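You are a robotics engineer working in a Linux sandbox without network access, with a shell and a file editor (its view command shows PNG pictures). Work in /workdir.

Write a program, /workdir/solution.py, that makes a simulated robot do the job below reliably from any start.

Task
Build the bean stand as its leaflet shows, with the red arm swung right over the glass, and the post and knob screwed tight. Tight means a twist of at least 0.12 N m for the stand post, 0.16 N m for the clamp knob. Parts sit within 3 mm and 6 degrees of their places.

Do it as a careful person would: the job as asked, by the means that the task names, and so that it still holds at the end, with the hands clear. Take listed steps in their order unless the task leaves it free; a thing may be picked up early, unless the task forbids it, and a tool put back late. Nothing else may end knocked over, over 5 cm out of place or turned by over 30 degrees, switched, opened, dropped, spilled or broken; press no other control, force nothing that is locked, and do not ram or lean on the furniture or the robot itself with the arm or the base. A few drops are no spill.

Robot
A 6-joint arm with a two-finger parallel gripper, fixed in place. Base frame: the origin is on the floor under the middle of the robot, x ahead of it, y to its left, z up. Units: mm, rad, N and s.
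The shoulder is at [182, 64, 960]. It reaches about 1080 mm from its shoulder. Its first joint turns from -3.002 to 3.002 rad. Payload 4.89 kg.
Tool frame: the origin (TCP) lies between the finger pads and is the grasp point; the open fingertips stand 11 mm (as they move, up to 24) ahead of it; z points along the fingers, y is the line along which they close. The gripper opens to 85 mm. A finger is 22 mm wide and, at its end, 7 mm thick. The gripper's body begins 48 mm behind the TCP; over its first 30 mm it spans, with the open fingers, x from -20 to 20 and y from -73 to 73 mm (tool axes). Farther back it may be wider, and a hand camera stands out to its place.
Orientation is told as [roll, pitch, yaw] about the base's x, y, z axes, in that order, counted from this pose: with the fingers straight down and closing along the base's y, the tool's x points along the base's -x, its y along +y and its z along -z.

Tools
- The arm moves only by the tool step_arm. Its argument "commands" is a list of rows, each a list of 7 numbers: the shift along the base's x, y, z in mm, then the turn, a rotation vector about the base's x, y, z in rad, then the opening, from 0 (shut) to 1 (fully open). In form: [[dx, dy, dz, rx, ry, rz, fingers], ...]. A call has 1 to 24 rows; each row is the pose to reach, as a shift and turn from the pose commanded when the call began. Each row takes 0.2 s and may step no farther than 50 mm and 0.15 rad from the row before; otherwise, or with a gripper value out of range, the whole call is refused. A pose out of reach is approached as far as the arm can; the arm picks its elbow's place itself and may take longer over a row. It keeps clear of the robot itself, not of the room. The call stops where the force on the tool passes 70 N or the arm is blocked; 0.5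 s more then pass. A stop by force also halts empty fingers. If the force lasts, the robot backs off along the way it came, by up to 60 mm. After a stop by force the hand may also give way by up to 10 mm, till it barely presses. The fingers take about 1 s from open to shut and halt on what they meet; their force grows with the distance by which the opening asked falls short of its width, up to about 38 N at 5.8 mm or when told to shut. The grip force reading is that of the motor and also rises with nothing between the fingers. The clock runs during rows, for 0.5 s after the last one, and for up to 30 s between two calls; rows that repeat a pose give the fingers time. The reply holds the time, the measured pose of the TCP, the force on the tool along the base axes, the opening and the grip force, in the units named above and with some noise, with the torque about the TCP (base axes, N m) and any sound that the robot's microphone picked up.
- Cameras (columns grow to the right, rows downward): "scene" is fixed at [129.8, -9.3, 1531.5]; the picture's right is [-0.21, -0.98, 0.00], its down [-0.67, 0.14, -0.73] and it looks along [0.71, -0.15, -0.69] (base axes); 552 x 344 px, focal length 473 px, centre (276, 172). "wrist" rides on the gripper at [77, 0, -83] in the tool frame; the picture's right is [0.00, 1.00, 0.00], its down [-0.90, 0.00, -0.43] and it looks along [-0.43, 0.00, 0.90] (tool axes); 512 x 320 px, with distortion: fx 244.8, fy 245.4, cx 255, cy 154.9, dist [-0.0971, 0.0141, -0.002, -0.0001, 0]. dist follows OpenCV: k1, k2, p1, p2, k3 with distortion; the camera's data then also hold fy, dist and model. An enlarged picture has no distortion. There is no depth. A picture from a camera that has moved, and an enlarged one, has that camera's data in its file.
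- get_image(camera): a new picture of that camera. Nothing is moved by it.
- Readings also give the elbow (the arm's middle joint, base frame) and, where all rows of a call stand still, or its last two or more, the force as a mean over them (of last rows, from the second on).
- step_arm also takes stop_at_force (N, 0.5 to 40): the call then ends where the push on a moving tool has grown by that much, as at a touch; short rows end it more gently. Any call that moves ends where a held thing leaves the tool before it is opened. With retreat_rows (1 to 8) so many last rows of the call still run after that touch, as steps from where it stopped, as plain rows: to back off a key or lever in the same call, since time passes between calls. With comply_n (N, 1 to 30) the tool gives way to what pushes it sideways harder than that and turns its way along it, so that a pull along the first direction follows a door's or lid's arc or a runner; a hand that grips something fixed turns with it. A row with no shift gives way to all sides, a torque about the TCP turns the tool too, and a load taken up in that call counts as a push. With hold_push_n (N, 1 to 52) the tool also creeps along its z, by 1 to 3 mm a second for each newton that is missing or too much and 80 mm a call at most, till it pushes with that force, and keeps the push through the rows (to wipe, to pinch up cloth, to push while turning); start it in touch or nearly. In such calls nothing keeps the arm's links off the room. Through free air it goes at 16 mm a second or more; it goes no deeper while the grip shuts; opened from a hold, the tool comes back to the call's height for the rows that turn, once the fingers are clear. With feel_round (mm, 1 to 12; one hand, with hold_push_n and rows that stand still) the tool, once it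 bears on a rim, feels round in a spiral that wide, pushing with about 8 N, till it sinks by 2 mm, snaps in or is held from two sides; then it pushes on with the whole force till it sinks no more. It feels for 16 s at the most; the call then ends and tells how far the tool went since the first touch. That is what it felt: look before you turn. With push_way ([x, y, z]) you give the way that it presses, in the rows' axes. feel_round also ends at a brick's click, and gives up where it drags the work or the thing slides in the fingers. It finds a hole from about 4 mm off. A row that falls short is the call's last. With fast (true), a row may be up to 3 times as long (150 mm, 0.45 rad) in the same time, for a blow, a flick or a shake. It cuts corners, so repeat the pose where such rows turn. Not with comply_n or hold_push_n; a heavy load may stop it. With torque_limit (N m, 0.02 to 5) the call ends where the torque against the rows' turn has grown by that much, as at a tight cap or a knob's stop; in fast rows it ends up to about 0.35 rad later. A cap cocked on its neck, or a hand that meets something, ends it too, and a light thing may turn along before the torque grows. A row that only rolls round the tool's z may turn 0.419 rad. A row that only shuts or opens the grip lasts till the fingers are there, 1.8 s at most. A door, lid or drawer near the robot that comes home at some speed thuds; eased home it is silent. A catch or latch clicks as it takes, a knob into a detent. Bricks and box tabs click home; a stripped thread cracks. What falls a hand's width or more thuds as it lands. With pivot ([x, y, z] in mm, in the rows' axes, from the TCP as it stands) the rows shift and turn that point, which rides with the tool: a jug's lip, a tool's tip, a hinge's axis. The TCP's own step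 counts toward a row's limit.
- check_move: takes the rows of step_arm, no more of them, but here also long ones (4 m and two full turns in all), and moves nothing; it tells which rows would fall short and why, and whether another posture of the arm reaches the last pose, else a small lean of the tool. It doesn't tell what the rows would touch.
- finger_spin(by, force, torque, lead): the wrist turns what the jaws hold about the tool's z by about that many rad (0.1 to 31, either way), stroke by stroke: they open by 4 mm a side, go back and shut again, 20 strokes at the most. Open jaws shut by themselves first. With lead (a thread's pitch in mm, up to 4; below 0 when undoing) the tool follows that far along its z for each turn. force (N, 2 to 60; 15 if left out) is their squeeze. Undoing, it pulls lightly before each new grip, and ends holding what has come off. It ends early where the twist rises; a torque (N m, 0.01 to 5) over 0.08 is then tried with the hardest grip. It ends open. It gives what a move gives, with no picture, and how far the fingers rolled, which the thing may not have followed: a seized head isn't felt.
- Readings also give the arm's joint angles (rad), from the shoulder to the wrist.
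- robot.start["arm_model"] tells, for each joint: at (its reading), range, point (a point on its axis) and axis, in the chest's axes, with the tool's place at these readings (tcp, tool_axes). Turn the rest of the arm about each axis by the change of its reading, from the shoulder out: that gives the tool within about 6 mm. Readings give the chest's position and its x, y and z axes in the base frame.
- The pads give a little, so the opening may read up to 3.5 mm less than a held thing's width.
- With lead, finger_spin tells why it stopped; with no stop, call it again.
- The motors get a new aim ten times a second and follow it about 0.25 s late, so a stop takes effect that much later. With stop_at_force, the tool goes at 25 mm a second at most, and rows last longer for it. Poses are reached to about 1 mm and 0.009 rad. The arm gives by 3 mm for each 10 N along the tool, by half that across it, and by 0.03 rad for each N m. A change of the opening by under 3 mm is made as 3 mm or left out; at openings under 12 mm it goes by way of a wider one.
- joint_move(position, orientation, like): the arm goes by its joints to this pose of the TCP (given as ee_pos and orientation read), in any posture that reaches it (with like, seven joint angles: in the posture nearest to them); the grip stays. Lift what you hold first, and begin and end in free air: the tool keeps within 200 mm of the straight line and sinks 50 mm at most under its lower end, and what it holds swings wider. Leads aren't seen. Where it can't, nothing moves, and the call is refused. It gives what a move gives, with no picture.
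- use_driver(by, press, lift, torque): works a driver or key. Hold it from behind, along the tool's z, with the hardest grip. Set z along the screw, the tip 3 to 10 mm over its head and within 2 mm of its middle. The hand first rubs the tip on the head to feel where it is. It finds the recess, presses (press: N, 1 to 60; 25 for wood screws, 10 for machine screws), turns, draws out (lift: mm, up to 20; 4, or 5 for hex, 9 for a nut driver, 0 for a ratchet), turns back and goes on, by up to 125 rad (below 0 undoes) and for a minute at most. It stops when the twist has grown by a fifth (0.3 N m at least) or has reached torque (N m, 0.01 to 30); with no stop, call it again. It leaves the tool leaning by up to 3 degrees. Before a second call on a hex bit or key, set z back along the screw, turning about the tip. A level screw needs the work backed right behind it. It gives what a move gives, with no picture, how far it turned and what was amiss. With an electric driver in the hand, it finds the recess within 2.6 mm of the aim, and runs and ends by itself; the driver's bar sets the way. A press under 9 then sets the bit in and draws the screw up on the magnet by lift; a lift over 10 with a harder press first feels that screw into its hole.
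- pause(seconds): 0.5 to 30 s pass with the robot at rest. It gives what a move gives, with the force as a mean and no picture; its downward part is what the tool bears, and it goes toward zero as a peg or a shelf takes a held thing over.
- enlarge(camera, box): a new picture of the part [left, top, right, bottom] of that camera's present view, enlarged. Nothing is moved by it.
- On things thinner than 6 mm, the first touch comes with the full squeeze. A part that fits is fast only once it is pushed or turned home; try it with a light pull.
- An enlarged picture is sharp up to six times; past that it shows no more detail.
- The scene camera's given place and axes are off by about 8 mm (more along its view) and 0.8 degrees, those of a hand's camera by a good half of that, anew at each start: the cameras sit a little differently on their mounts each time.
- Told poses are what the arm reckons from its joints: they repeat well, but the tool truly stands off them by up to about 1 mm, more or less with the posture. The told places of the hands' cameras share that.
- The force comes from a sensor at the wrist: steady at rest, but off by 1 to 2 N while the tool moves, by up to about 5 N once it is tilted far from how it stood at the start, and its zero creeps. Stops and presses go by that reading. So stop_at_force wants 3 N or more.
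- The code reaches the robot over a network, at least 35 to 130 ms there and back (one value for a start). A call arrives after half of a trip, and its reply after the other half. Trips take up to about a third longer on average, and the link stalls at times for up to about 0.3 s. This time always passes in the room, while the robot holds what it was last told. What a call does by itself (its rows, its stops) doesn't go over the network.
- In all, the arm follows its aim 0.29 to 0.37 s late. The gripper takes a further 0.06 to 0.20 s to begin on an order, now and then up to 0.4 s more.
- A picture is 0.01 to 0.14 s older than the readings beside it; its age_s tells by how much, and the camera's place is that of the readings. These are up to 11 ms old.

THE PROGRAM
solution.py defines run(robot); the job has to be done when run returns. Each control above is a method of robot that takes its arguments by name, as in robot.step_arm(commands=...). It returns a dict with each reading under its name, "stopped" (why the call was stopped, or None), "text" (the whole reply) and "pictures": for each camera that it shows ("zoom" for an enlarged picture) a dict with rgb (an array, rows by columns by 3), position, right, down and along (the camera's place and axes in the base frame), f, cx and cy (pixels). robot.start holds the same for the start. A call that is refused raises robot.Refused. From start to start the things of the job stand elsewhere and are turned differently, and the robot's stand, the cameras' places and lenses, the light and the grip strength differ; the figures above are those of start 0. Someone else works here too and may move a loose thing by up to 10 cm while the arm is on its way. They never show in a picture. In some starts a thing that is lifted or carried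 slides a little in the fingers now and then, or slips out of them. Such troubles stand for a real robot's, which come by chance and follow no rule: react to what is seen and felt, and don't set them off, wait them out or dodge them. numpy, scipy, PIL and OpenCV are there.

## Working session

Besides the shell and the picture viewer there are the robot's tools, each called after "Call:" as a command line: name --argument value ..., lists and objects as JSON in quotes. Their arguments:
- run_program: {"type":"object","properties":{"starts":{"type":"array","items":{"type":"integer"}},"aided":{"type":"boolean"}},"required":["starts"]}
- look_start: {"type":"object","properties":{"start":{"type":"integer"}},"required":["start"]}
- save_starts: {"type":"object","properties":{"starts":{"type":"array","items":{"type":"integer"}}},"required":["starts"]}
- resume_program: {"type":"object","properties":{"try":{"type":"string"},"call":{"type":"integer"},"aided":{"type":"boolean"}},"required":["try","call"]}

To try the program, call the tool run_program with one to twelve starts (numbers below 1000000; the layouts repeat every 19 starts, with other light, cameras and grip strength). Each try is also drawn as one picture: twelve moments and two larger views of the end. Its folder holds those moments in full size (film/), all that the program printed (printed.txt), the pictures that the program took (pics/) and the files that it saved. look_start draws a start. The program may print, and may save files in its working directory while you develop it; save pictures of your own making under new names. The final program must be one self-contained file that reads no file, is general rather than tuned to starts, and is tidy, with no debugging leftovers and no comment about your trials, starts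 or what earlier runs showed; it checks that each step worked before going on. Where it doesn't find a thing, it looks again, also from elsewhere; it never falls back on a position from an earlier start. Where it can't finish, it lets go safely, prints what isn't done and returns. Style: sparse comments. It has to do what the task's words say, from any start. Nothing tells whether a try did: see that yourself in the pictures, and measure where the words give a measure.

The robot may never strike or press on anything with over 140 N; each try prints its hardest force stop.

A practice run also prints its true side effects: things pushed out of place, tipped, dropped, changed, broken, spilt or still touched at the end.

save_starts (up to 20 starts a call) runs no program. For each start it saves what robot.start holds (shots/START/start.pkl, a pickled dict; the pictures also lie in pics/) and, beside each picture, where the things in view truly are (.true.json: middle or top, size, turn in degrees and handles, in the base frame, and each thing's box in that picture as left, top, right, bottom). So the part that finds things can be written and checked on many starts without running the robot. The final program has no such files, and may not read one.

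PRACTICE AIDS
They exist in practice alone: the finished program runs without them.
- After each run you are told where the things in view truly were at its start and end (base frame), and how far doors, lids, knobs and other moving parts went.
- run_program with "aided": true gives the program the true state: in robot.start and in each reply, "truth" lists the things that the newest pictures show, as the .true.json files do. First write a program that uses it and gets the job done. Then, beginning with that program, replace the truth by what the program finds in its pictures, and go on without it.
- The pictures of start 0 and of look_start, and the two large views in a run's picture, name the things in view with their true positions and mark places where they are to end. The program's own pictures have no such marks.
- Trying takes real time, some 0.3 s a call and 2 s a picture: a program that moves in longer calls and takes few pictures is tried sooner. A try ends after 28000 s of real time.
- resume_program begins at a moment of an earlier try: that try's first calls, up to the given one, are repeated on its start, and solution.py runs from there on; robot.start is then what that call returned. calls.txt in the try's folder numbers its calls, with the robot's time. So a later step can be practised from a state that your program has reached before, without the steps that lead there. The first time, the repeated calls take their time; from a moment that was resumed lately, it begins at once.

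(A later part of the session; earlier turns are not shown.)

```bash
cd /workdir && sed -n 200,400p dev/p6_scene.py
```

```text
        """Rows of pictures from just short of these places."""
        rows, visited = [], []
        for place in sorted(places, key=self.linkage.bearing):
            if all(apart(place, other) > 130 for other in visited):
                visited.append(place)
                out = place - self.linkage.pivot
                radius, azimuth = max(np.hypot(*out[:2]) - 160, 440), np.arctan2(out[1], out[0])
                rows.append([self.view_from(radius, azimuth + side / radius) for side in (-75, 0, 75)])
        return rows

    def overview(self, pictures):
        return Overview(pictures, self.bench, self.white, self.linkage.pivot[:2] + [300, -600],
                        self.linkage.pivot[:2] + [1080, 650])

    def rated(self, name, frames, pictures):
        """The frames, fitted to the pictures and each with its score, best first."""
        found = [judge(pictures, SHAPES[name], frame, self.white, self.screens(name, frame)) for frame in frames]
        return sorted(found, key=lambda option: -option[0])

    def proposals(self, name, overview, rests, on=None):
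        taken = cKDTree(self.skins([name, on, *self.done * (name == "base")]))
        frames = [frame for rest in rests for frame in overview.likely_frames(SHAPES[name], rest, taken, 5)]
        if name == "base" and self.done:
            frames = [frame for frame in frames if abs(wrap(frame.yaw - self.frames[name].yaw)) < 1.5]
        return frames

    def find(self, names, pictures):
        """Notes where these parts stand. Returns those that were not found."""
        overview, missing = None, []
        for name in sorted(names, key=PLAINEST_FIRST.index):
            options = self.rated(name, [self.frames[name]] if name in self.frames else [], pictures)
            if not options or options[0][0] < 0.55:
                overview = overview or self.overview(pictures)
                options += self.rated(name, self.proposals(name, overview, standing_rests(name)), pictures)
            score, frame = max(options, key=lambda option: option[0], default=(0.0, None))
            log("  find", name, np.sort([o[0] for o in options])[::-1][:4], frame and off_truth(name, frame))
            if score > 0.28:
                self.note_frame(name, frame)
            else:
                missing.append(name)
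        return missing

    def over_base(self, name, point):
        return (name != "base" and "base" in self.frames
                and SHAPES["base"].bodies[-1].holds(self.frames["base"].inner(point) * [1, 1, 0] + UP))

    def possible_places(self, name, pictures):
        """Where and how a part may lie, on the bench or on the base: scores and frames, best first."""
        overview, rests = self.overview(pictures), all_rests(name)
        on_base = self.proposals(name, overview, [Frame(UP * PLATE_TOP) @ rest for rest in rests], on="base")
        on_base = [frame for frame in on_base if self.over_base(name, frame.outer(SHAPES[name].middle))]
        return self.rated(name, self.proposals(name, overview, rests) + on_base, pictures)

    def relocate(self, name, pictures):
        """Finds a part however it lies, and makes sure of it from close by. Returns whether it was found."""
        shape, visited, sightings = SHAPES[name], [], [(0.0, None)]
        changed = [picture.changed_since(old) for picture in pictures for old in self.first_views
                   if old is not picture and np.linalg.norm(old.told.at - picture.told.at) < 4]
        options = self.possible_places(name, pictures)
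        if name in self.frames:
            options += [(score + 0.3, frame) for score, frame in self.rated(name, [self.frames[name]], pictures)]
        if changed:
            options += [(3 * score, frame) for score, frame in self.possible_places(name, changed)]
        options.sort(key=lambda option: -option[0])
        log("  relocate", name, [(round(s, 2), f.outer(shape.middle).round(), round(np.degrees(leaning(f)))) for s, f in options[:8]], true_middle(name))
        for score, frame in options:
            if score < 0.1 or len(visited) == 8 or sightings[-1][0] > shape.sure:
                break
            if all(apart(frame.outer(shape.middle), old) > 22 for old in visited):
                visited.append(frame.outer(shape.middle))
                sightings.append(self.look_closely(name, frame))
        cover, frame = max(sightings, key=lambda sighting: sighting[0])
        if cover > shape.likely:
            self.note_frame(name, frame)
        return cover > shape.likely

    def look_closely(self, name, guess):
        """How a part lies near a guessed frame, from two enlarged pictures: the share of it seen, and its frame."""
        shape, middle = SHAPES[name], guess.outer(SHAPES[name].middle)
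        poses, pictures = self.viewpoints(middle), []
        for pose in poses[:1] + [pose for pose in poses if abs(wrap(pose[3] - poses[0][3])) > 1.1][:1]:
            self.travel(pose)
            pictures.append(self.close_up(shape, guess, 35))
        keep_close(self, name, [guess], pictures)
        frames = [guess]
        for level in [0.0] + [PLATE_TOP] * bool(self.over_base(name, middle)):
            for rest in all_rests(name):
                frames += scour(pictures, shape, rest, np.array([*middle[:2], self.bench + level]), 30)
        fits = self.close_fits(name, frames, pictures)
        if not fits or fits[0][0] < shape.sure:
            rough = [frame for _, frame in fits[:2] + self.rated(name, frames, pictures)[:2]]
            propped = [prop_up(pictures, shape, frame, self.bench) for frame in rough]
            fits = sorted(fits + self.close_fits(name, propped, pictures), key=lambda fit: -fit[0])
        note("close", name, pictures[0], shape, fits[0][1], fits[0][0], (), np.degrees(leaning(fits[0][1]))) if fits else log("  nothing there")
        return fits[0] if fits else (0.0, None)

    def close_fits(self, name, frames, pictures):
        """The likeliest of these frames, fitted to the pictures, each with the share of it seen: best first."""
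        shape, fits = SHAPES[name], []
        rough = [judge(pictures, shape, frame, self.white, self.screens(name, frame), lift=4.0) for frame in frames]
        for score, frame in sorted(rough, key=lambda option: -option[0])[:8]:
            lean = 0.0 if leaning(frame) < 0.01 else 0.05
            doubt = [2, 2, 2, lean, lean, lean if shape.round else 0.05]
            if score > 0.15:
                frame, _, matches = fit_part(pictures, shape, frame, doubt, others=self.screens(name, frame))
                seen = np.concatenate([match.stretches_seen(frame) for match in matches])
                fits.append((seen.sum() / (len(seen) + 10), frame))
        return sorted(fits, key=lambda fit: -fit[0])

    def note_fixtures(self, rows):
        near, far = (surfaces(views, self.skins(), 4.5) for views in (rows, [self.far_views]))
        near = near[(near[:, 2] > self.bench + 14) & (near[:, 2] < self.survey_height - 50)]
        near = near[cKDTree(near).query(near, 8)[0][:, -1] < 6]
        self.fixtures = np.vstack([near, boards(far[far[:, 2] < self.survey_height - 50], self.bench)])

    def calibrate_camera(self):
        """Looks at a few round parts from many sides to learn how the camera sits."""
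        names = [name for name in ("cover", "cradle", "knob", "sleeve") if name in self.frames]
        if not names:
            raise Trouble("no part is in sight")
        relief, points, choices = self.relief(), hand_points(FULL_OPENING), []
        for name in names:
            target, poses = self.frames[name].at, []
            for yaw, tilt, distance in [(0, 0, 330), (0, -0.35, 260), (-1.5, 0, 230), (-1.5, 0.45, 330), (0, 0.45, 230),
                                        (0, 0, 170), (1.5, 0, 330), (1.5, 0.45, 230), (2.8, 0, 230), (2.8, 0.45, 330)]:
                for more in (0, 60):
                    pose = np.array([0, 0, 0, self.linkage.bearing(target) + yaw, tilt])
                    pose[:3] = target - tool_frame(pose).outer(LENS_AT + (distance + more) * LENS_AXES[2])
                    eye = tool_frame(pose).outer(LENS_AT)
                    if (self.linkage.spare(pose) > 5 and relief.clearance(tool_frame(pose).outer(points)) >= 22
                            and relief.clearance(np.linspace(target, eye, 30)[8:]) > 0):
                        poses.append(pose)
                        break
            merit = len(poses) - apart(target, self.linkage.pivot) / 150 - 0.3 * names.index(name)
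            choices.append((merit, name, poses))
        _, target, poses = max(choices)
        pictures = {name: [] for name in names}
        for pose in poses:
            self.travel(pose)
            whole = self.expected_view(self.hand.measured)
            seen = [name for name in names if whole.shows(self.frames[name].outer(circle(40, 15))).all()]
            for name in sorted(seen, key=lambda name: (name != target, len(pictures[name])))[:2]:
                pictures[name].append(self.close_up(SHAPES[name], self.frames[name], 28))
        sightings = [(SHAPES[name], self.frames[name], pictures[name]) for name in names if len(pictures[name]) > 1]
        self.bench, scatter = calibrate(self.mount, sightings, self.bench)
        log("calibrated", self.mount.error[:3], np.degrees(self.mount.error[3:]), self.bench, scatter, [len(p) for n, _, p in sightings])
        if scatter > 0.3:
            raise Trouble("the camera could not be calibrated")

    def first_look(self):
        """Finds the bench and calibrates the camera. Returns the pictures taken."""
        self.frames, self.mount.error = {}, np.zeros(6)
        rows = self.fan(0.45)
        self.first_views = sum(rows, [])
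        self.far_views = [self.view_from(600, azimuth, tilt=-0.75) for azimuth in np.linspace(-0.85, 0.85, 12)]
        self.bench, self.white = bench_look(surfaces(rows, self.skins(), 0), self.first_views)
        log("bench", self.bench, self.white)
        self.find([name for name, shape in SHAPES.items() if shape.round], self.first_views)
        self.note_fixtures(rows)
        self.calibrate_camera()
        self.frames = {}
        self.travel(self.linkage.within_reach(np.array([*self.hand.pose[:2], self.survey_height, 0.0, 0.0])))
        return rows

    def survey(self, doubtful=(), rows=None):
        """Brings all up to date. The doubtful parts may have fallen, and are looked at from close by."""
        for spread in (0.45, 0.85):
            rows = rows or self.fan(spread)
            loose = [name for name in SHAPES if name not in (self.held, *self.done, *doubtful)]
            missing = self.find(loose, sum(rows, []))
            rows += self.views_toward([frame.at for name, frame in self.frames.items()
                                       if name in (*doubtful, *missing) or name in loose
                                       and apart(frame.at, self.linkage.pivot) > 760])
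            missing = self.find(loose, sum(rows, []))
            self.note_fixtures(rows)
            if doubtful or missing:
                doubtful = [name for name in (*doubtful, *missing) if not self.relocate(name, sum(rows, []))]
                self.note_fixtures(rows)
            if not doubtful:
                return
            rows = None
        raise Trouble(f"the {doubtful[0]} cannot be found")
```

```bash
cd /workdir && sed -n 1,400p dev/p7_job.py
```

```text
# ---------------------------------------------------------------- the job

@dataclass
class Grasp:
    width: float  # between the pads
    tips: float  # height of the fingertips over the part's foot
    depth: float  # from the fingertips to the middle of the contact
    x: float = 0.0  # along the part
    shut: float = 0.0  # the opening asked for


@dataclass
class Seat:
    on: str  # the part that takes it
    x: float  # where along that part
    height: float  # of its foot over that part's foot, when home
    entry: float  # how far above home it first meets anything
    turns: float = 0.0  # of its thread


GRASPS = {
    "cradle": Grasp(58, 8.5, 8), "glass": Grasp(57, 47, 18, shut=52), "post": Grasp(12, 82, 18),
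    "sleeve": Grasp(21.5, 8, 11), "arm": Grasp(14, 3.5, 5, x=50), "knob": Grasp(35.7, 5, 7),
    "hopper": Grasp(56, 58, 13), "rod": Grasp(12, 76, 14), "cover": Grasp(23.5, 12.5, 5.5),
}
POST_BY_ITS_BODY = Grasp(20, 63.5, 4)
ARM_BY_ITS_RING = Grasp(38, 2, 6, x=SPAN)
ARM_BY_ITS_HUB = Grasp(26, 6, 8)
COVER_WITH_THE_HOPPER = Grasp(56.5, -7, 9)
FALLEN_GRASPS = {
    "cradle": [Grasp(58, 14, 6)], "glass": [Grasp(53.5, 42, 8, shut=47)], "sleeve": [Grasp(21.5, 19, 5)],
    "post": [Grasp(20, 50, 6), Grasp(20, 24, 6), Grasp(12, 88, 5)], "knob": [Grasp(35.7, 14, 4)],
    "hopper": [Grasp(56, 67, 10)], "rod": [Grasp(12, 60, 6), Grasp(12, 36, 6), Grasp(12, 86, 6)],
    "cover": [Grasp(23.5, 18, 3)],
}
SLANTS = (0, 0.25, 0.5, 0.65, 0.8, 0.95, -0.3, -0.6)  # of the hand, toward the top of a fallen part

# In the leaflet's order.
SEATS = {
    "cradle": Seat("base", SPAN, 14.2, 5), "glass": Seat("cradle", 0, 4.2, 20),
    "post": Seat("base", 0, 14.3, 9.5, turns=3), "sleeve": Seat("post", 0, 71.2, 61),
    "arm": Seat("post", 0, 101.2, 31), "knob": Seat("post", 0, 122.8, 9.5, turns=6),
    "hopper": Seat("arm", SPAN, -16.0, 30), "rod": Seat("hopper", 0, 22.0, 12), "cover": Seat("hopper", 0, 78.8, 49),
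}
THREAD_PITCH = 1.25
SNUG, FIRM = 0.11, 0.25
TIGHT = {"post": 0.12, "knob": 0.16}
PLAY = 0.8  # of the hopper and the rod in the arm's ring
ATTEMPTS = 5


def in_hand(grasp, tilt, flip=False):
    """A part's frame in the tool's, when it is taken upright with the tool tilted so."""
    height = grasp.tips + grasp.depth * np.cos(tilt) + 8 * abs(np.sin(tilt))
    axes = tool_frame([0, 0, 0, 0, tilt]).axes.T @ spin(UP * np.pi * flip)
    contact = np.array([0, 0, tip_reach(grasp.width) - grasp.depth])
    return Frame(contact - axes @ [grasp.x, 0, height], axes)


def hold_tilt(hold):
    """The tool's tilt when the part that it holds so is upright."""
    axis = FINGERS_DOWN @ hold.axes[:, 2]
    return -np.arctan2(axis[0], axis[2])


def pose_for(hold, foot, yaw, lean=0.0):
    """The pose that has a held part's foot at that point: upright, or leaning toward the fingers' level."""
    tilt = hold_tilt(hold)
    pose = np.array([0, 0, 0, yaw, tilt - np.sign(tilt) * lean])
    pose[:3] = foot - tool_frame(pose).outer(hold.at)
    return pose


def cheapest(options):
    """Of options that begin with their cost, the cheapest one that is possible at all; or None."""
    return min((option for option in options if option[0] < np.inf), key=lambda option: option[0], default=None)


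class Job(Scene):
    def __init__(self, robot):
        super().__init__(robot)
        self.grasp = None
        self.free_spots = None
        self.blocked = []
        self.retrying = False

    # ---- planning

    def home(self, name):
        """The frame at which a part is to end."""
        seat = SEATS[name]
        under = self.frames[seat.on]
        foot = under.outer([seat.x, 0, seat.height])
        return upright(foot, self.frames["base"].yaw) if name == "arm" else Frame(foot, under.axes)

    def is_home(self, name):
        """Whether the part is on its seat, be it still at the start of its thread."""
        frame, home = self.frames[name], self.home(name)
        return (name != self.held and stands(frame) and apart(frame.at, home.at) < 4
                and -4 < frame.at[2] - home.at[2] < 2.5 + SEATS[name].turns * THREAD_PITCH)

    def mouth(self, name):
        """Where the part's foot first meets anything on its way home."""
        if name == "cover":
            return self.frames["rod"].outer(UP * SHAPES["rod"].height)
        return self.home(name).outer(UP * SEATS[name].entry)

    def hover(self, name):
        """How far above home the part is clear of all that it goes into."""
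        return 75.0 if name == "rod" else SEATS[name].entry + 15

    def look_height(self, name):
        return SHAPES[name].height - GRASPS[name].tips + 45

    def pose_cost(self, relief, poses, points, rise):
        """The cost of having the hand at these poses and that far above: low with room and reach to spare."""
        spare = min(self.linkage.spare(pose + [0, 0, up, 0, 0]) for pose in poses for up in (0, rise))
        room = min(relief.clearance(tool_frame(pose).outer(points)) for pose in poses) if spare >= 0 else -1
        if room < 0:
            return np.inf
        tool = tool_frame(poses[0])
        tried = sum(apart(tool.at, old.at) < 20 and abs(tool.axes[:, 1] @ old.axes[:, 1]) > 0.85
                    for old in self.blocked)
        return 60 / (room + 2) + 40 / (spare + 4) + 0.5 * abs(poses[0][3] - self.linkage.bearing(poses[0])) + 12 * tried

    def choose_yaw(self, relief, hold, foot, opening, rise, yaws=None, sweep=(0.0,), sight=None, lean=0.0):
        """The best yaw for having a part, held so, at that foot: its cost and itself."""
        points = hand_points(opening)
        bearing = self.linkage.bearing(foot)
        best = (np.inf, None)
        for yaw in bearing + (np.arange(-22, 23) * 0.13 if yaws is None else wrap(np.array(yaws) - bearing)):
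            poses = [pose_for(hold, foot, yaw + turn, lean) for turn in sweep]
            cost = self.pose_cost(relief, poses, points, rise)
            if cost < best[0] and sight is not None:
                eye = tool_frame(poses[0] + [0, 0, rise, 0, 0]).outer(LENS_AT)
                cost += 3 * (relief.rise(np.linspace(sight, eye, 30)[8:]) > 15)
            if cost < best[0]:
                best = (cost, yaw)
        return best

    def choose_place(self, name, hold):
        """The cost and the yaw of putting a part, held so, in its seat."""
        seat, home = SEATS[name], self.home(name)
        if abs(hold_tilt(hold)) > (0.06 if seat.turns else 0.85):
            return np.inf, None
        yaws = [home.yaw - (tool_frame(pose_for(hold, home.at, 0.0)) @ hold).yaw] if name == "arm" else None
        sweep = (0.0, -0.9, -1.8, -2.6) if seat.turns else (0.0,)
        in_line = [other for other in self.done if apart(self.frames[other].at, home.at) < 15]
        relief = self.relief([name, "base", *in_line])
        return self.choose_yaw(relief, hold, home.at, GRASPS[name].width + 14, self.hover(name), yaws, sweep)

    def choose_spot(self, name, hold, width, lean):
        """The cost and the pose of putting a held part down on the bench, leaning by no more than it did."""
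        shape, relief, options = SHAPES[name], self.relief([name]), []
        hold = hold @ Frame(shape.middle * [1, 1, 0])
        spread = circle(shape.length / 2 if not shape.round or lean > 0.3 else shape.bodies[0].radius, 3)
        spread = np.vstack([spread * [k, k, 1] for k in (0.3, 0.65, 1)])
        rated = [(relief.rise(spot + spread) + 0.02 * abs(apart(spot, self.linkage.pivot) - 680), spot)
                 for spot in self.free_spots]
        spots = []
        for _, spot in sorted(rated, key=lambda option: option[0]):
            if (len(spots) < 5 and relief.clearance(spot + spread * [0.8, 0.8, 1]) >= 3
                    and all(apart(spot, other) > 50 for other in spots)):
                spots.append(spot)
        for rest in sorted([Frame(np.zeros(3))] + shape.falls, key=leaning):
            resting = leaning(rest)
            if options or resting > lean + 0.1:
                break
            for spot in spots:
                inward = self.linkage.bearing(spot) + np.pi
                foot = spot + UP * rest.at[2] + heading(inward) * rest.at[0]
                yaws = inward + np.pi * (hold_tilt(hold) > 0) + np.arange(-3, 4) * 0.2 if resting else None
                cost, yaw = self.choose_yaw(relief, hold, foot, min(width + 18, FULL_OPENING), 80, yaws, lean=resting)
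                if yaw is not None:
                    options.append((cost + 40 * resting, pose_for(hold, foot, yaw, resting)))
        return cheapest(options) or (np.inf, None)

    def choose_grasp(self, name, grasp, play, onward=None):
        """The hold and the yaw for taking a standing part. onward: the cost of what follows, for a hold."""
        frame, relief = self.frames[name], self.relief([name])
        best = (np.inf, None, None)
        for tilt in (0.0, 0.15, -0.15, 0.3, -0.3, 0.42, -0.42, 0.52, 0.62, 0.72):
            for flip in (False, True) if name == "arm" else (False,):
                cost = 12 * abs(tilt) + 2 * flip
                if cost + 5 > best[0]:
                    continue
                hold = in_hand(grasp, tilt, flip)
                yaws = [frame.yaw - np.pi * flip] if name == "arm" else None
                taking, yaw = self.choose_yaw(relief, hold, frame.at, min(grasp.width + play, FULL_OPENING),
                                              self.look_height(name), yaws, sight=frame.at + UP * SHAPES[name].height)
                if yaw is not None:
                    cost += taking + (onward(hold) if onward else 0)
                    best = min(best, (cost, hold, yaw), key=lambda choice: choice[0])
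        if best[1] is None:
            raise NoWay(f"no way to take the {name}")
        return best[1:]

    def choose_fallen_grasp(self, name, play):
        """The grasp, hold and pose for taking a part that is not upright, slantwise, so that it can be raised."""
        shape, frames, relief = SHAPES[name], [self.frames[name]], self.relief([name])
        lean, floor, options = leaning(frames[0]), frames[0].outer(shape.skin)[:, 2].min(), []
        if name == "sleeve":
            frames.append(frames[0] @ Frame(UP * shape.height, FINGERS_DOWN))
        for frame, grasp in product(frames, FALLEN_GRASPS.get(name, [])):
            contact, points = frame.outer(UP * grasp.tips), hand_points(min(grasp.width + play, FULL_OPENING))
            bearing = self.linkage.bearing(contact)
            towards = [np.arctan2(frame.axes[1, 2], frame.axes[0, 2])] if lean < 2.9 else np.arange(6) * np.pi / 3
            for toward, side, slant in combinations(towards, [1, -1], SLANTS):
                depth = min(grasp.depth, (contact[2] - floor - 2 - 11 * abs(np.sin(slant))) / np.cos(slant))
                pose = np.array([0, 0, 0, bearing + wrap(toward + np.pi * (side < 0) - bearing), side * slant])
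                pose[:3] = contact - tool_frame(pose).outer(UP * (tip_reach(grasp.width) - depth))
                cost = self.pose_cost(relief, [pose], points, 70) + max(-depth, 0)
                if cost < np.inf:
                    hold = tool_frame(pose).inverse() @ frame
                    options.append((cost + self.choose_spot(name, hold, grasp.width, lean)[0], grasp, hold, pose))
        if not cheapest(options):
            raise NoWay(f"no way to take the fallen {name}")
        return cheapest(options)[1:]

    def vantage(self, name, pose, mouth):
        """A pose near the given one from which the held part hides little of this one about its mouth."""
        shape, frame, relief, options = SHAPES[name], self.frames[name], self.relief(), []
        for back, side in [(45, 0), (30, 0), (30, 35), (30, -35), (0, 50), (0, -50), (-25, 55), (-25, -55), (0, 0)]:
            shifted = pose + [*(heading(pose[3]) * back + heading(pose[3] + np.pi / 2) * side), 0, 0]
            shifted[2] += max(relief.rise(tool_frame(shifted).outer(self.carried())) - 10, 0)
            if self.linkage.spare(shifted) >= 0:
                tool = tool_frame(shifted)
                points = outline(self.expected_view(tool), shape, frame, self.screens(name, frame, tool))[0]
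                seen = np.sum(np.linalg.norm(frame.outer(points) - mouth, axis=1) < 40)
                options.append((-seen * (1 - abs(side) / 500 - (shifted[2] - pose[2]) / 300), shifted))
        if not options:
            raise Trouble(f"no way to look at the {name}")
        return cheapest(options)[1]

    # ---- taking and putting down

    def measure_hold(self):
        """Sees how the held part, which is about upright, sits in the fingers."""
        shape, reach = SHAPES[self.held], tip_reach(self.grasp.width)
        tool = self.hand.measured
        frame = tool @ self.hold
        play = max(frame.at[2] + shape.height - tool.outer(UP * reach)[2], 3.0)
        picture = self.close_up(shape, frame, 7.0, -UP * play)
        tool = picture.tool
        contact = Frame(tool.outer(UP * (reach - self.grasp.depth)), spin(UP * self.hand.pose[3]))
        slides = combinations(np.arange(-3, 3.1), 0, -np.arange(-3, play + 1), 0, np.arange(-8, 9) * 0.025, 0)
        costs = np.minimum(np.abs(slides), 12) @ [0.01, 0, 0.004, 0, 0.6, 0]
        frame = search(picture, shape, tool @ self.hold, slides, 1.0, pivot=contact, costs=costs)
        frame, share, _ = fit_part([picture], shape, frame, [1, 0.4, 1, 0.004, 0.02, 0.004], axes=tool.axes)
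        hold = tool.inverse() @ frame
        note("hold", self.held, picture, shape, frame, share, (), hold.at - self.hold.at, np.degrees(Rotation.from_matrix(hold.axes @ self.hold.axes.T).as_rotvec()))
        if share < 0.25:
            raise Trouble(f"the {self.held} is not seen in the fingers")
        self.hold = hold

    def come_down(self, name, goal):
        if not self.hand.go(goal, stop_at_force=6):
            self.blocked.append(tool_frame(goal))
            raise Trouble(f"the fingers met something on the way down to the {name}")

    def straddle(self, name, hold, yaw, opening):
        """Comes down round a standing part with open fingers, looking at it on the way."""
        hand, before = self.hand, self.frames[name]
        hand.grip(opening)
        above = np.array([0, 0, self.look_height(name), 0, 0])
        self.travel(pose_for(hold, before.at, yaw) + above)
        frame = self.measure(name, 6.0, lifts=np.arange(-6, 7, 2) if name == "hopper" else 0)
        if name not in self.done and not self.retrying:
            self.check_neighbours()
        goal = pose_for(hold, frame.at, yaw + wrap(frame.yaw - before.yaw) * (name == "arm"))
        hand.go(goal + above, goal + above - [0, 0, 35, 0, 0])
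        self.come_down(name, goal)
        with suppress(Unseen):
            if name not in self.done and apart(self.measure(name, 3.0).at, frame.at) > 2.5:
                raise Trouble(f"the {name} has moved")

    def close_on(self, name, grasp, hold):
        self.hand.grip(grasp.shut)
        log("gripped", name, self.hand.measured.inner(self.frames[name].at) - hold.at, self.hand.opening, self.hand.reading["gripper_force"], self.hand.pose[3:])
        if abs(self.hand.opening - grasp.width + 0.8) > 3:
            raise Trouble(f"the fingers missed the {name}")
        self.held, self.hold, self.grasp = name, hold, grasp

    def pick_standing(self, name, play):
        """Takes a part such that it can be put in as it is held, or else such that it can be put down."""
        ways = []
        if SEATS[name].on in ("base", *self.done):
            ways.append((GRASPS[name], lambda hold: self.choose_place(name, hold)[0]))
        for grasp in [GRASPS[name]] + [ARM_BY_ITS_HUB, ARM_BY_ITS_RING] * (name == "arm"):
            ways.append((grasp, lambda hold, width=grasp.width: self.choose_spot(name, hold, width, 0.0)[0]))
        for grasp, onward in ways:
            with suppress(NoWay):
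                hold, yaw = self.choose_grasp(name, grasp, play, onward)
                self.straddle(name, hold, yaw, grasp.width + play)
                return self.close_on(name, grasp, hold)
        raise NoWay(f"no way to take the {name}")

    def pick_fallen(self, name, play):
        grasp, hold, goal = self.choose_fallen_grasp(name, play)
        self.hand.grip(grasp.width + play)
        self.travel(goal + [0, 0, 70, 0, 0])
        self.come_down(name, goal)
        self.close_on(name, grasp, hold)

    def pick(self, name):
        """Takes a part with the fingers opened wide, or narrowly if room is short. Returns whether there was a way."""
        for play in (22, 10):
            with suppress(NoWay):
                (self.pick_standing if stands(self.frames[name]) else self.pick_fallen)(name, play)
                return True
        return False

    def pick_neighbour(self, name):
        """Takes a loose part that is in the way of this one. Returns whether there was one to take."""
        skin = cKDTree(self.frames[name].outer(SHAPES[name].skin))
        gaps = {other: skin.query(self.frames[other].outer(SHAPES[other].spots))[0].min()
                for other in SEATS if other not in (name, *self.done)}
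        return any(self.pick(other) for other in sorted(gaps, key=gaps.get) if gaps[other] < 35)

    def drag_clear(self, name):
        """Draws a low part that is hemmed in toward free room, under the shut fingertips."""
        hand, shape, frame, relief = self.hand, SHAPES[name], self.frames[name], self.relief([name])
        skin, middle, points, options = frame.outer(shape.skin), frame.outer(shape.middle), hand_points(0), []
        top = np.array([*middle[:2], skin[apart(skin, middle) < 12, 2].max() + tip_reach(0)])
        for way, turn in combinations(np.arange(16) * np.pi / 8, np.arange(-5, 6) * 0.5):
            shifts = np.outer([0, 15, 30, 45], heading(way))
            poses = [np.array([*top + shift, self.linkage.bearing(top) + turn, 0]) for shift in shifts]
            crowding = sum(relief.crowding(frame.outer(shape.spots) + shift) for shift in shifts)
            options.append((self.pose_cost(relief, poses, points, 60) + 200 * crowding, poses[0], shifts[-1]))
        if not cheapest(options) or stands(frame) and shape.height > 60:
            raise NoWay(f"no way to take the {name}")
        _, pose, shift = cheapest(options)
        hand.grip(0)
        self.travel(pose + [0, 0, 60, 0, 0])
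        hand.go(pose + [0, 0, 10, 0, 0], pose - [0, 0, 5, 0, 0], step=5, stop_at_force=4)
        log("dragging", name, hand.pose - pose, shift, hand.reading["contact_force"])
        hand.go(hand.pose + [*shift, 0, 0], step=5, stop_at_force=10)
        self.frames[name] = Frame(frame.at + 0.7 * (hand.pose - pose)[:3] * [1, 1, 0], frame.axes)
        hand.climb(hand.pose[2] + 60)
        self.look_again(name)

    def look_again(self, name):
        seen, frame = self.look_closely(name, self.frames[name])
        if seen < 0.31:
            raise Trouble(f"the {name} did not stay where it was put")
        self.frames[name] = frame

    def set_down(self):
        """Puts the held part on a free spot of the bench, upright if there is a way."""
        hand, name, width = self.hand, self.held, self.grasp.width
        goal = self.choose_spot(name, self.hold, width, leaning(hand.measured @ self.hold))[1]
        if goal is None:
            raise Trouble(f"no room to put the {name} down")
        self.travel(goal + [0, 0, 50, 0, 0])
        planned = tool_frame(goal) @ self.hold
        if stands(planned):
            with suppress(Trouble):
                self.measure_hold()
            goal = pose_for(self.hold, planned.at, goal[3])
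            hand.go(goal + [0, 0, 50, 0, 0])
        hand.go(goal - [0, 0, 4, 0, 0], step=5, stop_at_force=4)
        frame = hand.measured @ self.hold
        log("set down", name, frame.at - planned.at, np.degrees(np.arccos(min(frame.axes[2, 2], 1))), goal[3:])
        self.frames[name], self.held = Frame(np.array([*frame.at[:2], planned.at[2]]), planned.axes), None
        if stands(planned):
            self.frames[name] = upright(self.frames[name].at, frame.yaw)
        hand.grip(width + 18)
        hand.climb(hand.pose[2] + 80)
        if not stands(planned):
            self.look_again(name)

    def fetch(self, name):
        """Takes a part such that it can be put in, if need be by way of a better place on the bench."""
        for _ in range(6):
            if not (self.held or self.pick(name) or self.pick_neighbour(name)):
                self.drag_clear(name)
            elif self.grasp is GRASPS[name] and self.choose_place(name, self.hold)[1] is not None:
                return
            else:
                self.set_down()
        raise Trouble(f"no way to hold the {name} for putting it in")

    # ---- putting in

    def bring(self, name):
        """Brings the held part to just over its seat. Returns the yaw to put it in with."""
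        hand, seat = self.hand, SEATS[name]
        yaw = self.choose_place(name, self.hold)[1]
        guide = "rod" if name == "cover" else seat.on
        over = pose_for(self.hold, self.home(name).at + UP * self.hover(name), yaw)
        self.travel(self.vantage(guide, over, self.mouth(name)))
        for other in dict.fromkeys(["base"] * (name == "arm") + [seat.on, guide]):
            self.measure(other)
        self.measure_hold()
        if self.choose_place(name, self.hold)[1] is None:
            raise Trouble(f"the {name} has slid too far in the fingers")
        if name == "arm":
            yaw += wrap(self.home(name).yaw - (tool_frame(pose_for(self.hold, UP, yaw)) @ self.hold).yaw)
        goal = pose_for(self.hold, self.mouth(name) + UP * 4, yaw)
```

```bash
cd /workdir && sed -n 400,640p dev/p7_job.py; cat dev/drop_main.py dev/resume_main.py dev/debug.py
```

```text
        goal = pose_for(self.hold, self.mouth(name) + UP * 4, yaw)
        above = [*goal[:2], max(hand.pose[2], goal[2]), *goal[3:]]
        hand.go(hand.raised(above[2] - hand.pose[2]), above, *[goal] * (name != "rod"), step=20)
        self.measure_hold()
        log("over seat", name, (hand.measured @ self.hold).at - self.mouth(name), goal[3:])
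        return yaw

    def insert(self, name):
        hand, seat = self.hand, SEATS[name]
        yaw = self.bring(name)
        home, mouth = self.home(name), self.mouth(name)
        hand.go(pose_for(self.hold, mouth + UP * 3, yaw), step=5, stop_at_force=6)
        way = unit(home.at - mouth)
        for attempt in range(4):
            depth = (home.at - (hand.measured @ self.hold).at) @ way + 4
            if attempt % 2 == 0:
                hand.go(hand.pose + [*(way * depth), 0, 0], step=5, stop_at_force=8, comply_n=1.5)
            else:
                hand.follow([hand.pose] * 4, hold_push_n=8, feel_round=1.5 + attempt, push_way=[*map(float, way)])
            hand.adopt()
            short = (hand.measured @ self.hold).at - home.at
            log("inserted", name, attempt, short, hand.reading["contact_force"])
            if short[2] < seat.turns * THREAD_PITCH + 3.5:
                break
        else:
            raise Trouble(f"the {name} did not go in")
        self.frames[name], self.held = home, None
        if seat.turns:
            self.run_down(2 * np.pi * seat.turns - 1.8)
            if name == "knob":
                self.twist(SNUG)
        hand.grip(GRASPS[name].width + 14)
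        hand.go(hand.raised(self.look_height(name) - 15 + 25 * (name in ("sleeve", "cover"))), step=20)
        self.measure(name, 3.0, seated=True)
        log("placed", name, (frame := self.frames[name]).at - home.at, np.degrees(frame.axes[:2, 2]), np.degrees(wrap(frame.yaw - home.yaw)), self.frames["base"].inner(frame.at), true_yaws(self.robot))

    def fit(self, name):
        if not self.is_home(name):
            self.fetch(name)
            self.insert(name)
        if not self.is_home(name):
            raise Trouble(f"the {name} does not sit in its place")
        self.done.append(name)

    # ---- screwing

    def run_down(self, angle):
        """Spins the part between the fingers down the free length of its thread."""
        while angle > 0.3:
            reading = self.robot.finger_spin(by=min(angle, 15.6), force=25, torque=0.08, lead=THREAD_PITCH)
            self.hand.reading = reading
            self.hand.adopt()
            log(reading["text"].splitlines()[-2:], self.hand.pose)
            if "stopped" in reading["text"]:
                return
            angle -= max(float(reading["fingers rolled"]), 0.5)

    def felt_twist(self, pauses=2):
        readings = [self.hand.reading] + [self.robot.pause(seconds=0.5) for _ in range(pauses)]
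        return float(np.mean([reading["moment"][2] for reading in readings]))

    def twist(self, torque, enough=np.inf, snug=False):
        """Turns what stands between the open fingers, step by step, until it resists with that torque.

        Where the fingers slip first, a twist that passes enough again and again will do.
        """
        hand, opening, felt = self.hand, self.hand.opening, [0.0]
        first = self.linkage.bearing(hand.pose) + 1.6
        advance = -np.array([0, 0, THREAD_PITCH / (2 * np.pi), 1, 0])
        for _ in range(3):
            hand.go([*hand.pose[:3], first, 0.0])
            rest = self.felt_twist(5)
            hand.grip(0)
            while hand.pose[3] > first - 3.2:
                hand.go(hand.pose + advance * (0.07 if snug or max(felt) > 0.09 else 0.22))
                felt.append(self.felt_twist() - rest)
                if felt[-1] > torque or sum(value > enough for value in felt) > 3:
                    log("  twist", np.array(felt[-14:]), len(felt), hand.reading["contact_force"])
                    hand.grip(opening)
                    return
            log("  twist on", np.array(felt[-14:]), hand.reading["contact_force"])
            hand.grip(opening)
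        raise Trouble("the thread does not come tight")

    def tighten(self, name):
        grasp = POST_BY_ITS_BODY if name == "post" else GRASPS[name]
        hold = in_hand(grasp, 0.0)
        self.straddle(name, hold, self.choose_place(name, hold)[1], grasp.width + 14)
        gap = self.frames[name].at[2] - self.home(name).at[2]
        if gap > 2:
            self.run_down(2 * np.pi * gap / THREAD_PITCH)
            self.hand.grip(grasp.width + 14)
        self.twist(FIRM, 1.2 * TIGHT[name], snug=name == "knob" and gap <= 2)
        self.hand.go(self.hand.raised(self.look_height(name)), step=20)
        log("tightened", name, true_yaws(self.robot))
        self.frames[name] = self.home(name)
        self.measure("base")
        gap = self.measure(name).at[2] - self.home(name).at[2]
        log("placed", name, self.frames[name].at - self.home(name).at)
        if gap > 2.5:
            raise Trouble(f"the {name} is not screwed right down")

    # ---- swinging the arm

    def swing(self, angle):
        """Takes what stands between the open fingers, and by it swings the arm about the post."""
        hand, hub, opening = self.hand, self.frames["arm"].at, self.hand.opening
        hand.grip(0)
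        arc = [np.array([*upright(hub, turn).outer(hand.pose[:3] - hub), hand.pose[3] + turn, hand.pose[4]])
               for turn in np.linspace(0, angle, 6)]
        hand.follow(arc + arc[-1:], stop_at_force=6)
        log("swung", np.degrees(angle), hand.reading["contact_force"], hand.opening)
        hand.grip(opening)
        for name in self.done[self.done.index("arm"):]:
            self.frames[name] = upright(hub, angle) @ upright(hub).inverse() @ self.frames[name]

    def swing_arm(self, lead=0.0):
        """Swings the arm over the glass, and by the lead beyond. Returns whether it had to be moved."""
        more = 0.0
        for attempt in range(4):
            hold, yaw = self.choose_grasp("arm", ARM_BY_ITS_RING, 18)
            self.travel(self.linkage.within_reach(
                pose_for(hold, self.frames["arm"].at, yaw) + [0, 0, self.look_height("arm") + 20, 0, 0]))
            self.measure("base")
            arm = upright(self.frames["arm"].at, self.frames["arm"].yaw)
            picture = self.close_up(SHAPES["arm"], arm, 25)
            turns = combinations(0, 0, [-1, 0, 1], 0, [0, 0.025, 0.05], np.arange(-0.3, 0.3, 0.008))
            self.frames["arm"] = search(picture, SHAPES["arm"], arm, turns, 1.2, self.screens("arm", arm), arm)
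            off = wrap(self.home("arm").yaw + lead - self.measure("arm", 1.5).yaw)
            log("arm off by", np.degrees(off), true_yaws(self.robot))
            if abs(off) < (0.007 + 0.002 * attempt if attempt else 0.011):
                return attempt > 0
            more += np.clip(off, -0.02, 0.02) * (attempt > 0)
            self.straddle("arm", hold, yaw + wrap(self.frames["arm"].yaw - arm.yaw), ARM_BY_ITS_RING.width + 14)
            self.swing(wrap(self.home("arm").yaw + lead - self.frames["arm"].yaw) + more)
        raise Trouble("the arm does not stay over the glass")

    def clamp_arm(self):
        """Tightens the knob with the arm over the glass. The knob drags the arm along a little."""
        self.swing_arm(lead=0.01)
        for _ in range(4):
            self.tighten("knob")
            if not self.swing_arm():
                return
        raise Trouble("the arm does not stay over the glass")

    def keep_over_glass(self, name, grasp, leeway):
        """Makes sure that the hopper is still over the glass, or else swings it back by the part fitted last."""
        middle = SHAPES["hopper"].middle
        for attempt in range(4):
            for pose in self.viewpoints(self.frames["hopper"].outer(middle))[:1]:
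                self.travel(pose)
            aside = self.measure("base").inner(self.measure("hopper", 6.0).outer(middle))[1]
            log("hopper aside", aside, self.frames["base"].inner(self.frames["hopper"].outer(UP * 42)), true_offsets(self.robot))
            if abs(aside) < leeway + 0.3 * attempt:
                return
            self.straddle(name, *self.choose_grasp(name, grasp, 14), grasp.width + 14)
            self.swing(-(aside + PLAY * np.sign(aside)) / SPAN)
        raise Trouble("the hopper does not stay over the glass")

    # ---- the whole

    def begin(self):
        self.hand.adopt()
        self.survey(rows=self.first_look())
        places = np.array([frame.at[:2] for frame in self.frames.values()])
        spots = combinations(*(np.arange(low, high, 20) for low, high in zip(places.min(0), places.max(0))), self.bench)
        self.free_spots = spots[Delaunay(places).find_simplex(spots[:, :2]) >= 0]

    def recover(self, name, trouble):
        """Gets the hand clear after a trouble with that part, and looks anew at how things stand."""
        hand, name = self.hand, self.held or name
        hand.adopt()
        if self.held and (isinstance(trouble, Dropped) or hand.opening < self.grasp.width - 4.5):
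            frame, home = hand.measured @ self.hold, self.home(name)
            below = upright([*frame.at[:2], self.bench], frame.yaw)
            self.frames[name] = home if apart(frame.at, home.at) < 20 else below
            self.held = None
        if not self.held:
            hand.grip(max(hand.opening, GRASPS[name].width) + 14)
        hand.climb(self.survey_height)
        if not self.held:
            hand.grip(FULL_OPENING)
        self.survey([name] * (name not in (self.held, *self.done)))

    def persist(self, name, step):
        """Does a step with that part, and begins it anew after each trouble."""
        trouble = None
        for attempt in range(ATTEMPTS):
            self.retrying = attempt > 0
            try:
                if trouble and name:
                    self.recover(name, trouble)
                if self.held and attempt > 1:
                    self.set_down()
                return step()
            except (Trouble, ValueError, self.robot.Refused) as error:
                trouble = error
                print(f"Trouble: {trouble}.")
                log("RETRY", repr(trouble), self.hand.reading["t"], self.hand.pose, "" if isinstance(trouble, Trouble) else traceback.format_exc())
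        raise Trouble(str(trouble))

    def withdraw(self):
        """Puts down whatever is held, and takes the hand away."""
        hand = self.hand
        hand.adopt()
        if self.held:
            with suppress(Trouble, ValueError, self.robot.Refused):
                hand.climb(self.survey_height)
                self.set_down()
        if self.held:
            with suppress(Dropped):
                hand.go(hand.raised(self.bench - hand.pose[2]), step=5, stop_at_force=4)
        hand.grip(hand.opening + 14)
        hand.climb(self.survey_height)


def run(robot):
    job = Job(robot)
    after = {
        "post": ("screwing the post tight", partial(job.tighten, "post")),
        "knob": ("clamping the arm over the glass", job.clamp_arm),
        "rod": ("checking the hopper's place", partial(job.keep_over_glass, "rod", GRASPS["rod"], 1.2)),
        "cover": ("the last check", partial(job.keep_over_glass, "cover", COVER_WITH_THE_HOPPER, 1.8)),
    }
    steps = [(None, "finding the parts", job.begin)]
    for name in SEATS:
        steps.append((name, f"fitting the {name}", partial(job.fit, name)))
        if name in after:
            steps.append((name, *after[name]))
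    try:
        while steps:
            job.persist(steps[0][0], steps[0][2])
            steps.pop(0)
        print("The bean stand is built.")
    except Trouble as trouble:
        print(f"Stopped: {trouble}. Not done: {', '.join(words for _, words, _ in steps)}.")
    with suppress(Trouble, robot.Refused):
        job.withdraw()
DROPS = ["cradle", "glass", "post", "post", "sleeve", "arm", "knob", "hopper", "hopper", "rod", "cover"]
_travel = Scene.travel
_left = []
_rng = [None]
def _dropping(job, goal):
    if job.held in _left:
        name = job.held; _left.remove(name)
        poses = job.route(job.hand.pose, goal, 32.0)
        k = max(2, int(len(poses) * _rng[0].uniform(0.25, 0.9)))
        job.hand.follow(poses[:k])
        job.hand.grip(job.hand.opening + 25)
        job.hand.grip(0)
        job.robot.get_image(camera='scene')
        log("DROPPED", name, 'from', (job.hand.measured @ job.hold).at, true_middle(name))
        raise Dropped("the part slipped out of the fingers")
    return _travel(job, goal)
Scene.travel = _dropping
_run = run
def run(robot):
    _rng[0] = np.random.default_rng(int(robot.start["pictures"]["wrist"]["rgb"].sum()) + SEED)
    _left[:] = dict.fromkeys(n for n in DROPS if _rng[0].random() < SHARE)
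    log("will drop", _left)
    try:
        _run(Spy(robot))
    except Exception as e:
        log(traceback.format_exc()); print('FAILED', repr(e))
SEED, SHARE = 5, 0.35
def run(robot):
    robot = Spy(robot)
    try:
        robot.start['pictures']['wrist'] = robot.get_image(camera='wrist')['pictures']['wrist']
        d, first = (pickle.load(open(f'/workdir/runs/{RUN}/{f}.pkl', 'rb')) for f in (PK, 'survey2'))
        job = Job(robot)
        job.mount.error, job.bench, job.white, job.fixtures = d['error'], d['bench'], d['white'], d['fixtures']
        job.frames = {n: Frame(*f) for n, f in d['frames'].items()}
        job.done = list(d['done'])
        job.first_views = [Picture(p, job.mount, hand_blocks(85)) for r in first['rows'][:2] for p in r]
        places = np.array([f[0][:2] for f in first['frames'].values()])
        spots = combinations(*(np.arange(low, high, 20) for low, high in zip(places.min(0), places.max(0))), job.bench)
        job.free_spots = spots[Delaunay(places).find_simplex(spots[:, :2]) >= 0]
        name = [n for n in SEATS if n not in job.done][0]
        job.frames[name] = upright([*job.hand.pose[:2], job.bench])
        _S[0] = 10
        job.recover(name, Dropped())
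        job.persist(name, partial(job.fit, name))
        print('fitted', name)
        job.withdraw()
    except Exception as e:
        log(traceback.format_exc()); print('FAILED', repr(e))
RUN, PK = '046_start75', 'again10'

import pickle, time, traceback
np.set_printoptions(precision=2, suppress=True, linewidth=200)
_N = [0]
def log(*a):
    with open('log.txt', 'a') as f:
        print(*[round(float(x), 2) if isinstance(x, (float, np.floating)) else x for x in a], file=f)
def note(kind, name, pic, shape, frame, share, others, *more):
    _N[0] += 1
    log(f"  [{_N[0]}]", kind, name, frame.at, share, *more)
    im = cv2.resize((255 * (pic.rgb / 255) ** 0.8).astype('u1'), None, fx=1.5, fy=1.5, interpolation=cv2.INTER_CUBIC)
    for u in outline(pic, shape, frame, others)[1]:
        cv2.circle(im, tuple(np.round(((u + .5) * 1.5 - .5) * 16).astype(int)), 16, (0, 255, 0), -1, cv2.LINE_AA, 4)
    cv2.putText(im, f"{_N[0]} {kind} {name} {share:.2f}", (5, 25), 0, 0.9, (255, 0, 255), 2)
    cv2.imwrite(f"n{_N[0]:03d}_{kind}_{name}.jpg", im[..., ::-1])
NAMES={'stand base':'base','glass cradle':'cradle','measuring glass':'glass','spacer sleeve':'sleeve','swing arm':'arm','bean hopper':'hopper','stopper rod':'rod','hopper cover':'cover','stand post':'post','clamp knob':'knob'}
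def true_frames(T):
    out={}
    for t in T:
        k=NAMES.get(t['name'])
        if not k: continue
        yaw=np.radians(t['yaw']); p=np.array([*t['centre'][:2],t['foot_top_z'][0]])
        if k=='base': p=p-55*heading(yaw)
        if k=='arm': p=p-53*heading(yaw)
        out[k]=upright(p,yaw)
    return out
def true_yaws(robot):
    if not _TRUTH: return ''
    d = {NAMES.get(t['name']): t for t in robot.get_image(camera='wrist').get('truth', [])}
    return {n: d[n]['yaw'] for n in ('base', 'post', 'arm', 'knob') if n in d}
def true_middle(name):
    return [(t['centre'], t.get('size'), t['foot_top_z']) for t in _TRUTH.values() if NAMES.get(t['name']) == name]
def keep_close(job, name, frames, pictures):
    pickle.dump(dict(name=name, frames=[(f.at, f.axes) for f in frames], pictures=[(p.data, p.blocks) for p in pictures], error=job.mount.error, white=job.white, bench=job.bench,
                     known={n: (f.at, f.axes) for n, f in job.frames.items()}, truth=true_middle(name)), open(f'close{_N[0]:03d}.pkl', 'wb'))
_fix = Scene.note_fixtures
_S = [0]
def _kept(job, rows):
    _fix(job, rows); _S[0] += 1
    pickle.dump(dict(rows=[[p.data for p in r] for r in rows], T=list(_TRUTH.values()), pivot=job.linkage.pivot, error=job.mount.error, bench=job.bench, white=job.white, done=job.done,
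                     frames={n: (f.at, f.axes) for n, f in job.frames.items()}, fixtures=job.fixtures), open('survey2.pkl' if _S[0] < 3 else f'again{_S[0]}.pkl', 'wb'))
Scene.note_fixtures = _kept
_TRUTH = {}
def off_truth(name, frame):
    T = true_frames(_TRUTH.values())
    if name not in T: return frame.at
    return np.r_[frame.at - T[name].at, np.degrees(wrap(frame.yaw - T[name].yaw)) * (name in ('base', 'arm'))]
_init = Picture.__init__
def _keep(self, data, *a):
    _init(self, data, *a); self.data = data
Picture.__init__ = _keep
STD = 't,ee_pos,orientation,contact_force,moment,grip_width,gripper_force,joint angles,elbow,chest position,chest axes,mean force'.split(',')
class Spy:
    def __init__(self, robot): self.r = robot; self.n = 0
    def __getattr__(self, k):
        v = getattr(self.r, k)
        if k in ('start', 'Refused'): return v
        def call(**kw):
            out = v(**kw); self.n += 1
            for t in out.get('truth') or []:
                old = _TRUTH.get(t['name'])
                if old and np.linalg.norm(np.subtract(old['centre'], t['centre'])) > 20 and k == 'get_image': log("TRUTH MOVED", t['name'], old['centre'], t['centre'], self.n)
                _TRUTH[t['name']] = t
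            if out.get('stopped') and 'as much as was asked' not in out['stopped'] and 'it sank' not in out['stopped']:
                log("STOP", self.n, k, out.get('t'), out.get('ee_pos'), out['stopped'][:170])
            with open('texts.txt', 'a') as f:
                print(self.n, k, out.get('t'), out.get('ee_pos'), out.get('contact_force'), out.get('grip_width'), {a: b for a, b in kw.items() if a != 'commands'}, [l for l in out['text'].splitlines() if l.split(':')[0] not in STD and not l.startswith(('joints allow', 'stops so')) and k not in ('enlarge', 'get_image')], file=f)
            snd = [l for l in out['text'].splitlines() if 'sound' in l or 'heard' in l]
            if snd: log("SOUND", self.n, k, out.get('t'), snd)
            return out
        return call
def true_offsets(robot):
    if not _TRUTH: return ''
    T = robot.get_image(camera='scene').get('truth', [])
    d = {NAMES.get(t['name']): t for t in T}
    if 'base' not in d: return ''
    b = true_frames(T)['base']
    return {n: b.inner(np.array([*d[n]['centre'][:2], 0.]))[:2].round(1).tolist() for n in ('cradle', 'post', 'arm', 'hopper', 'rod', 'cover') if n in d}, [d[n]['yaw'] for n in ('base', 'post', 'arm', 'knob') if n in d]
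```

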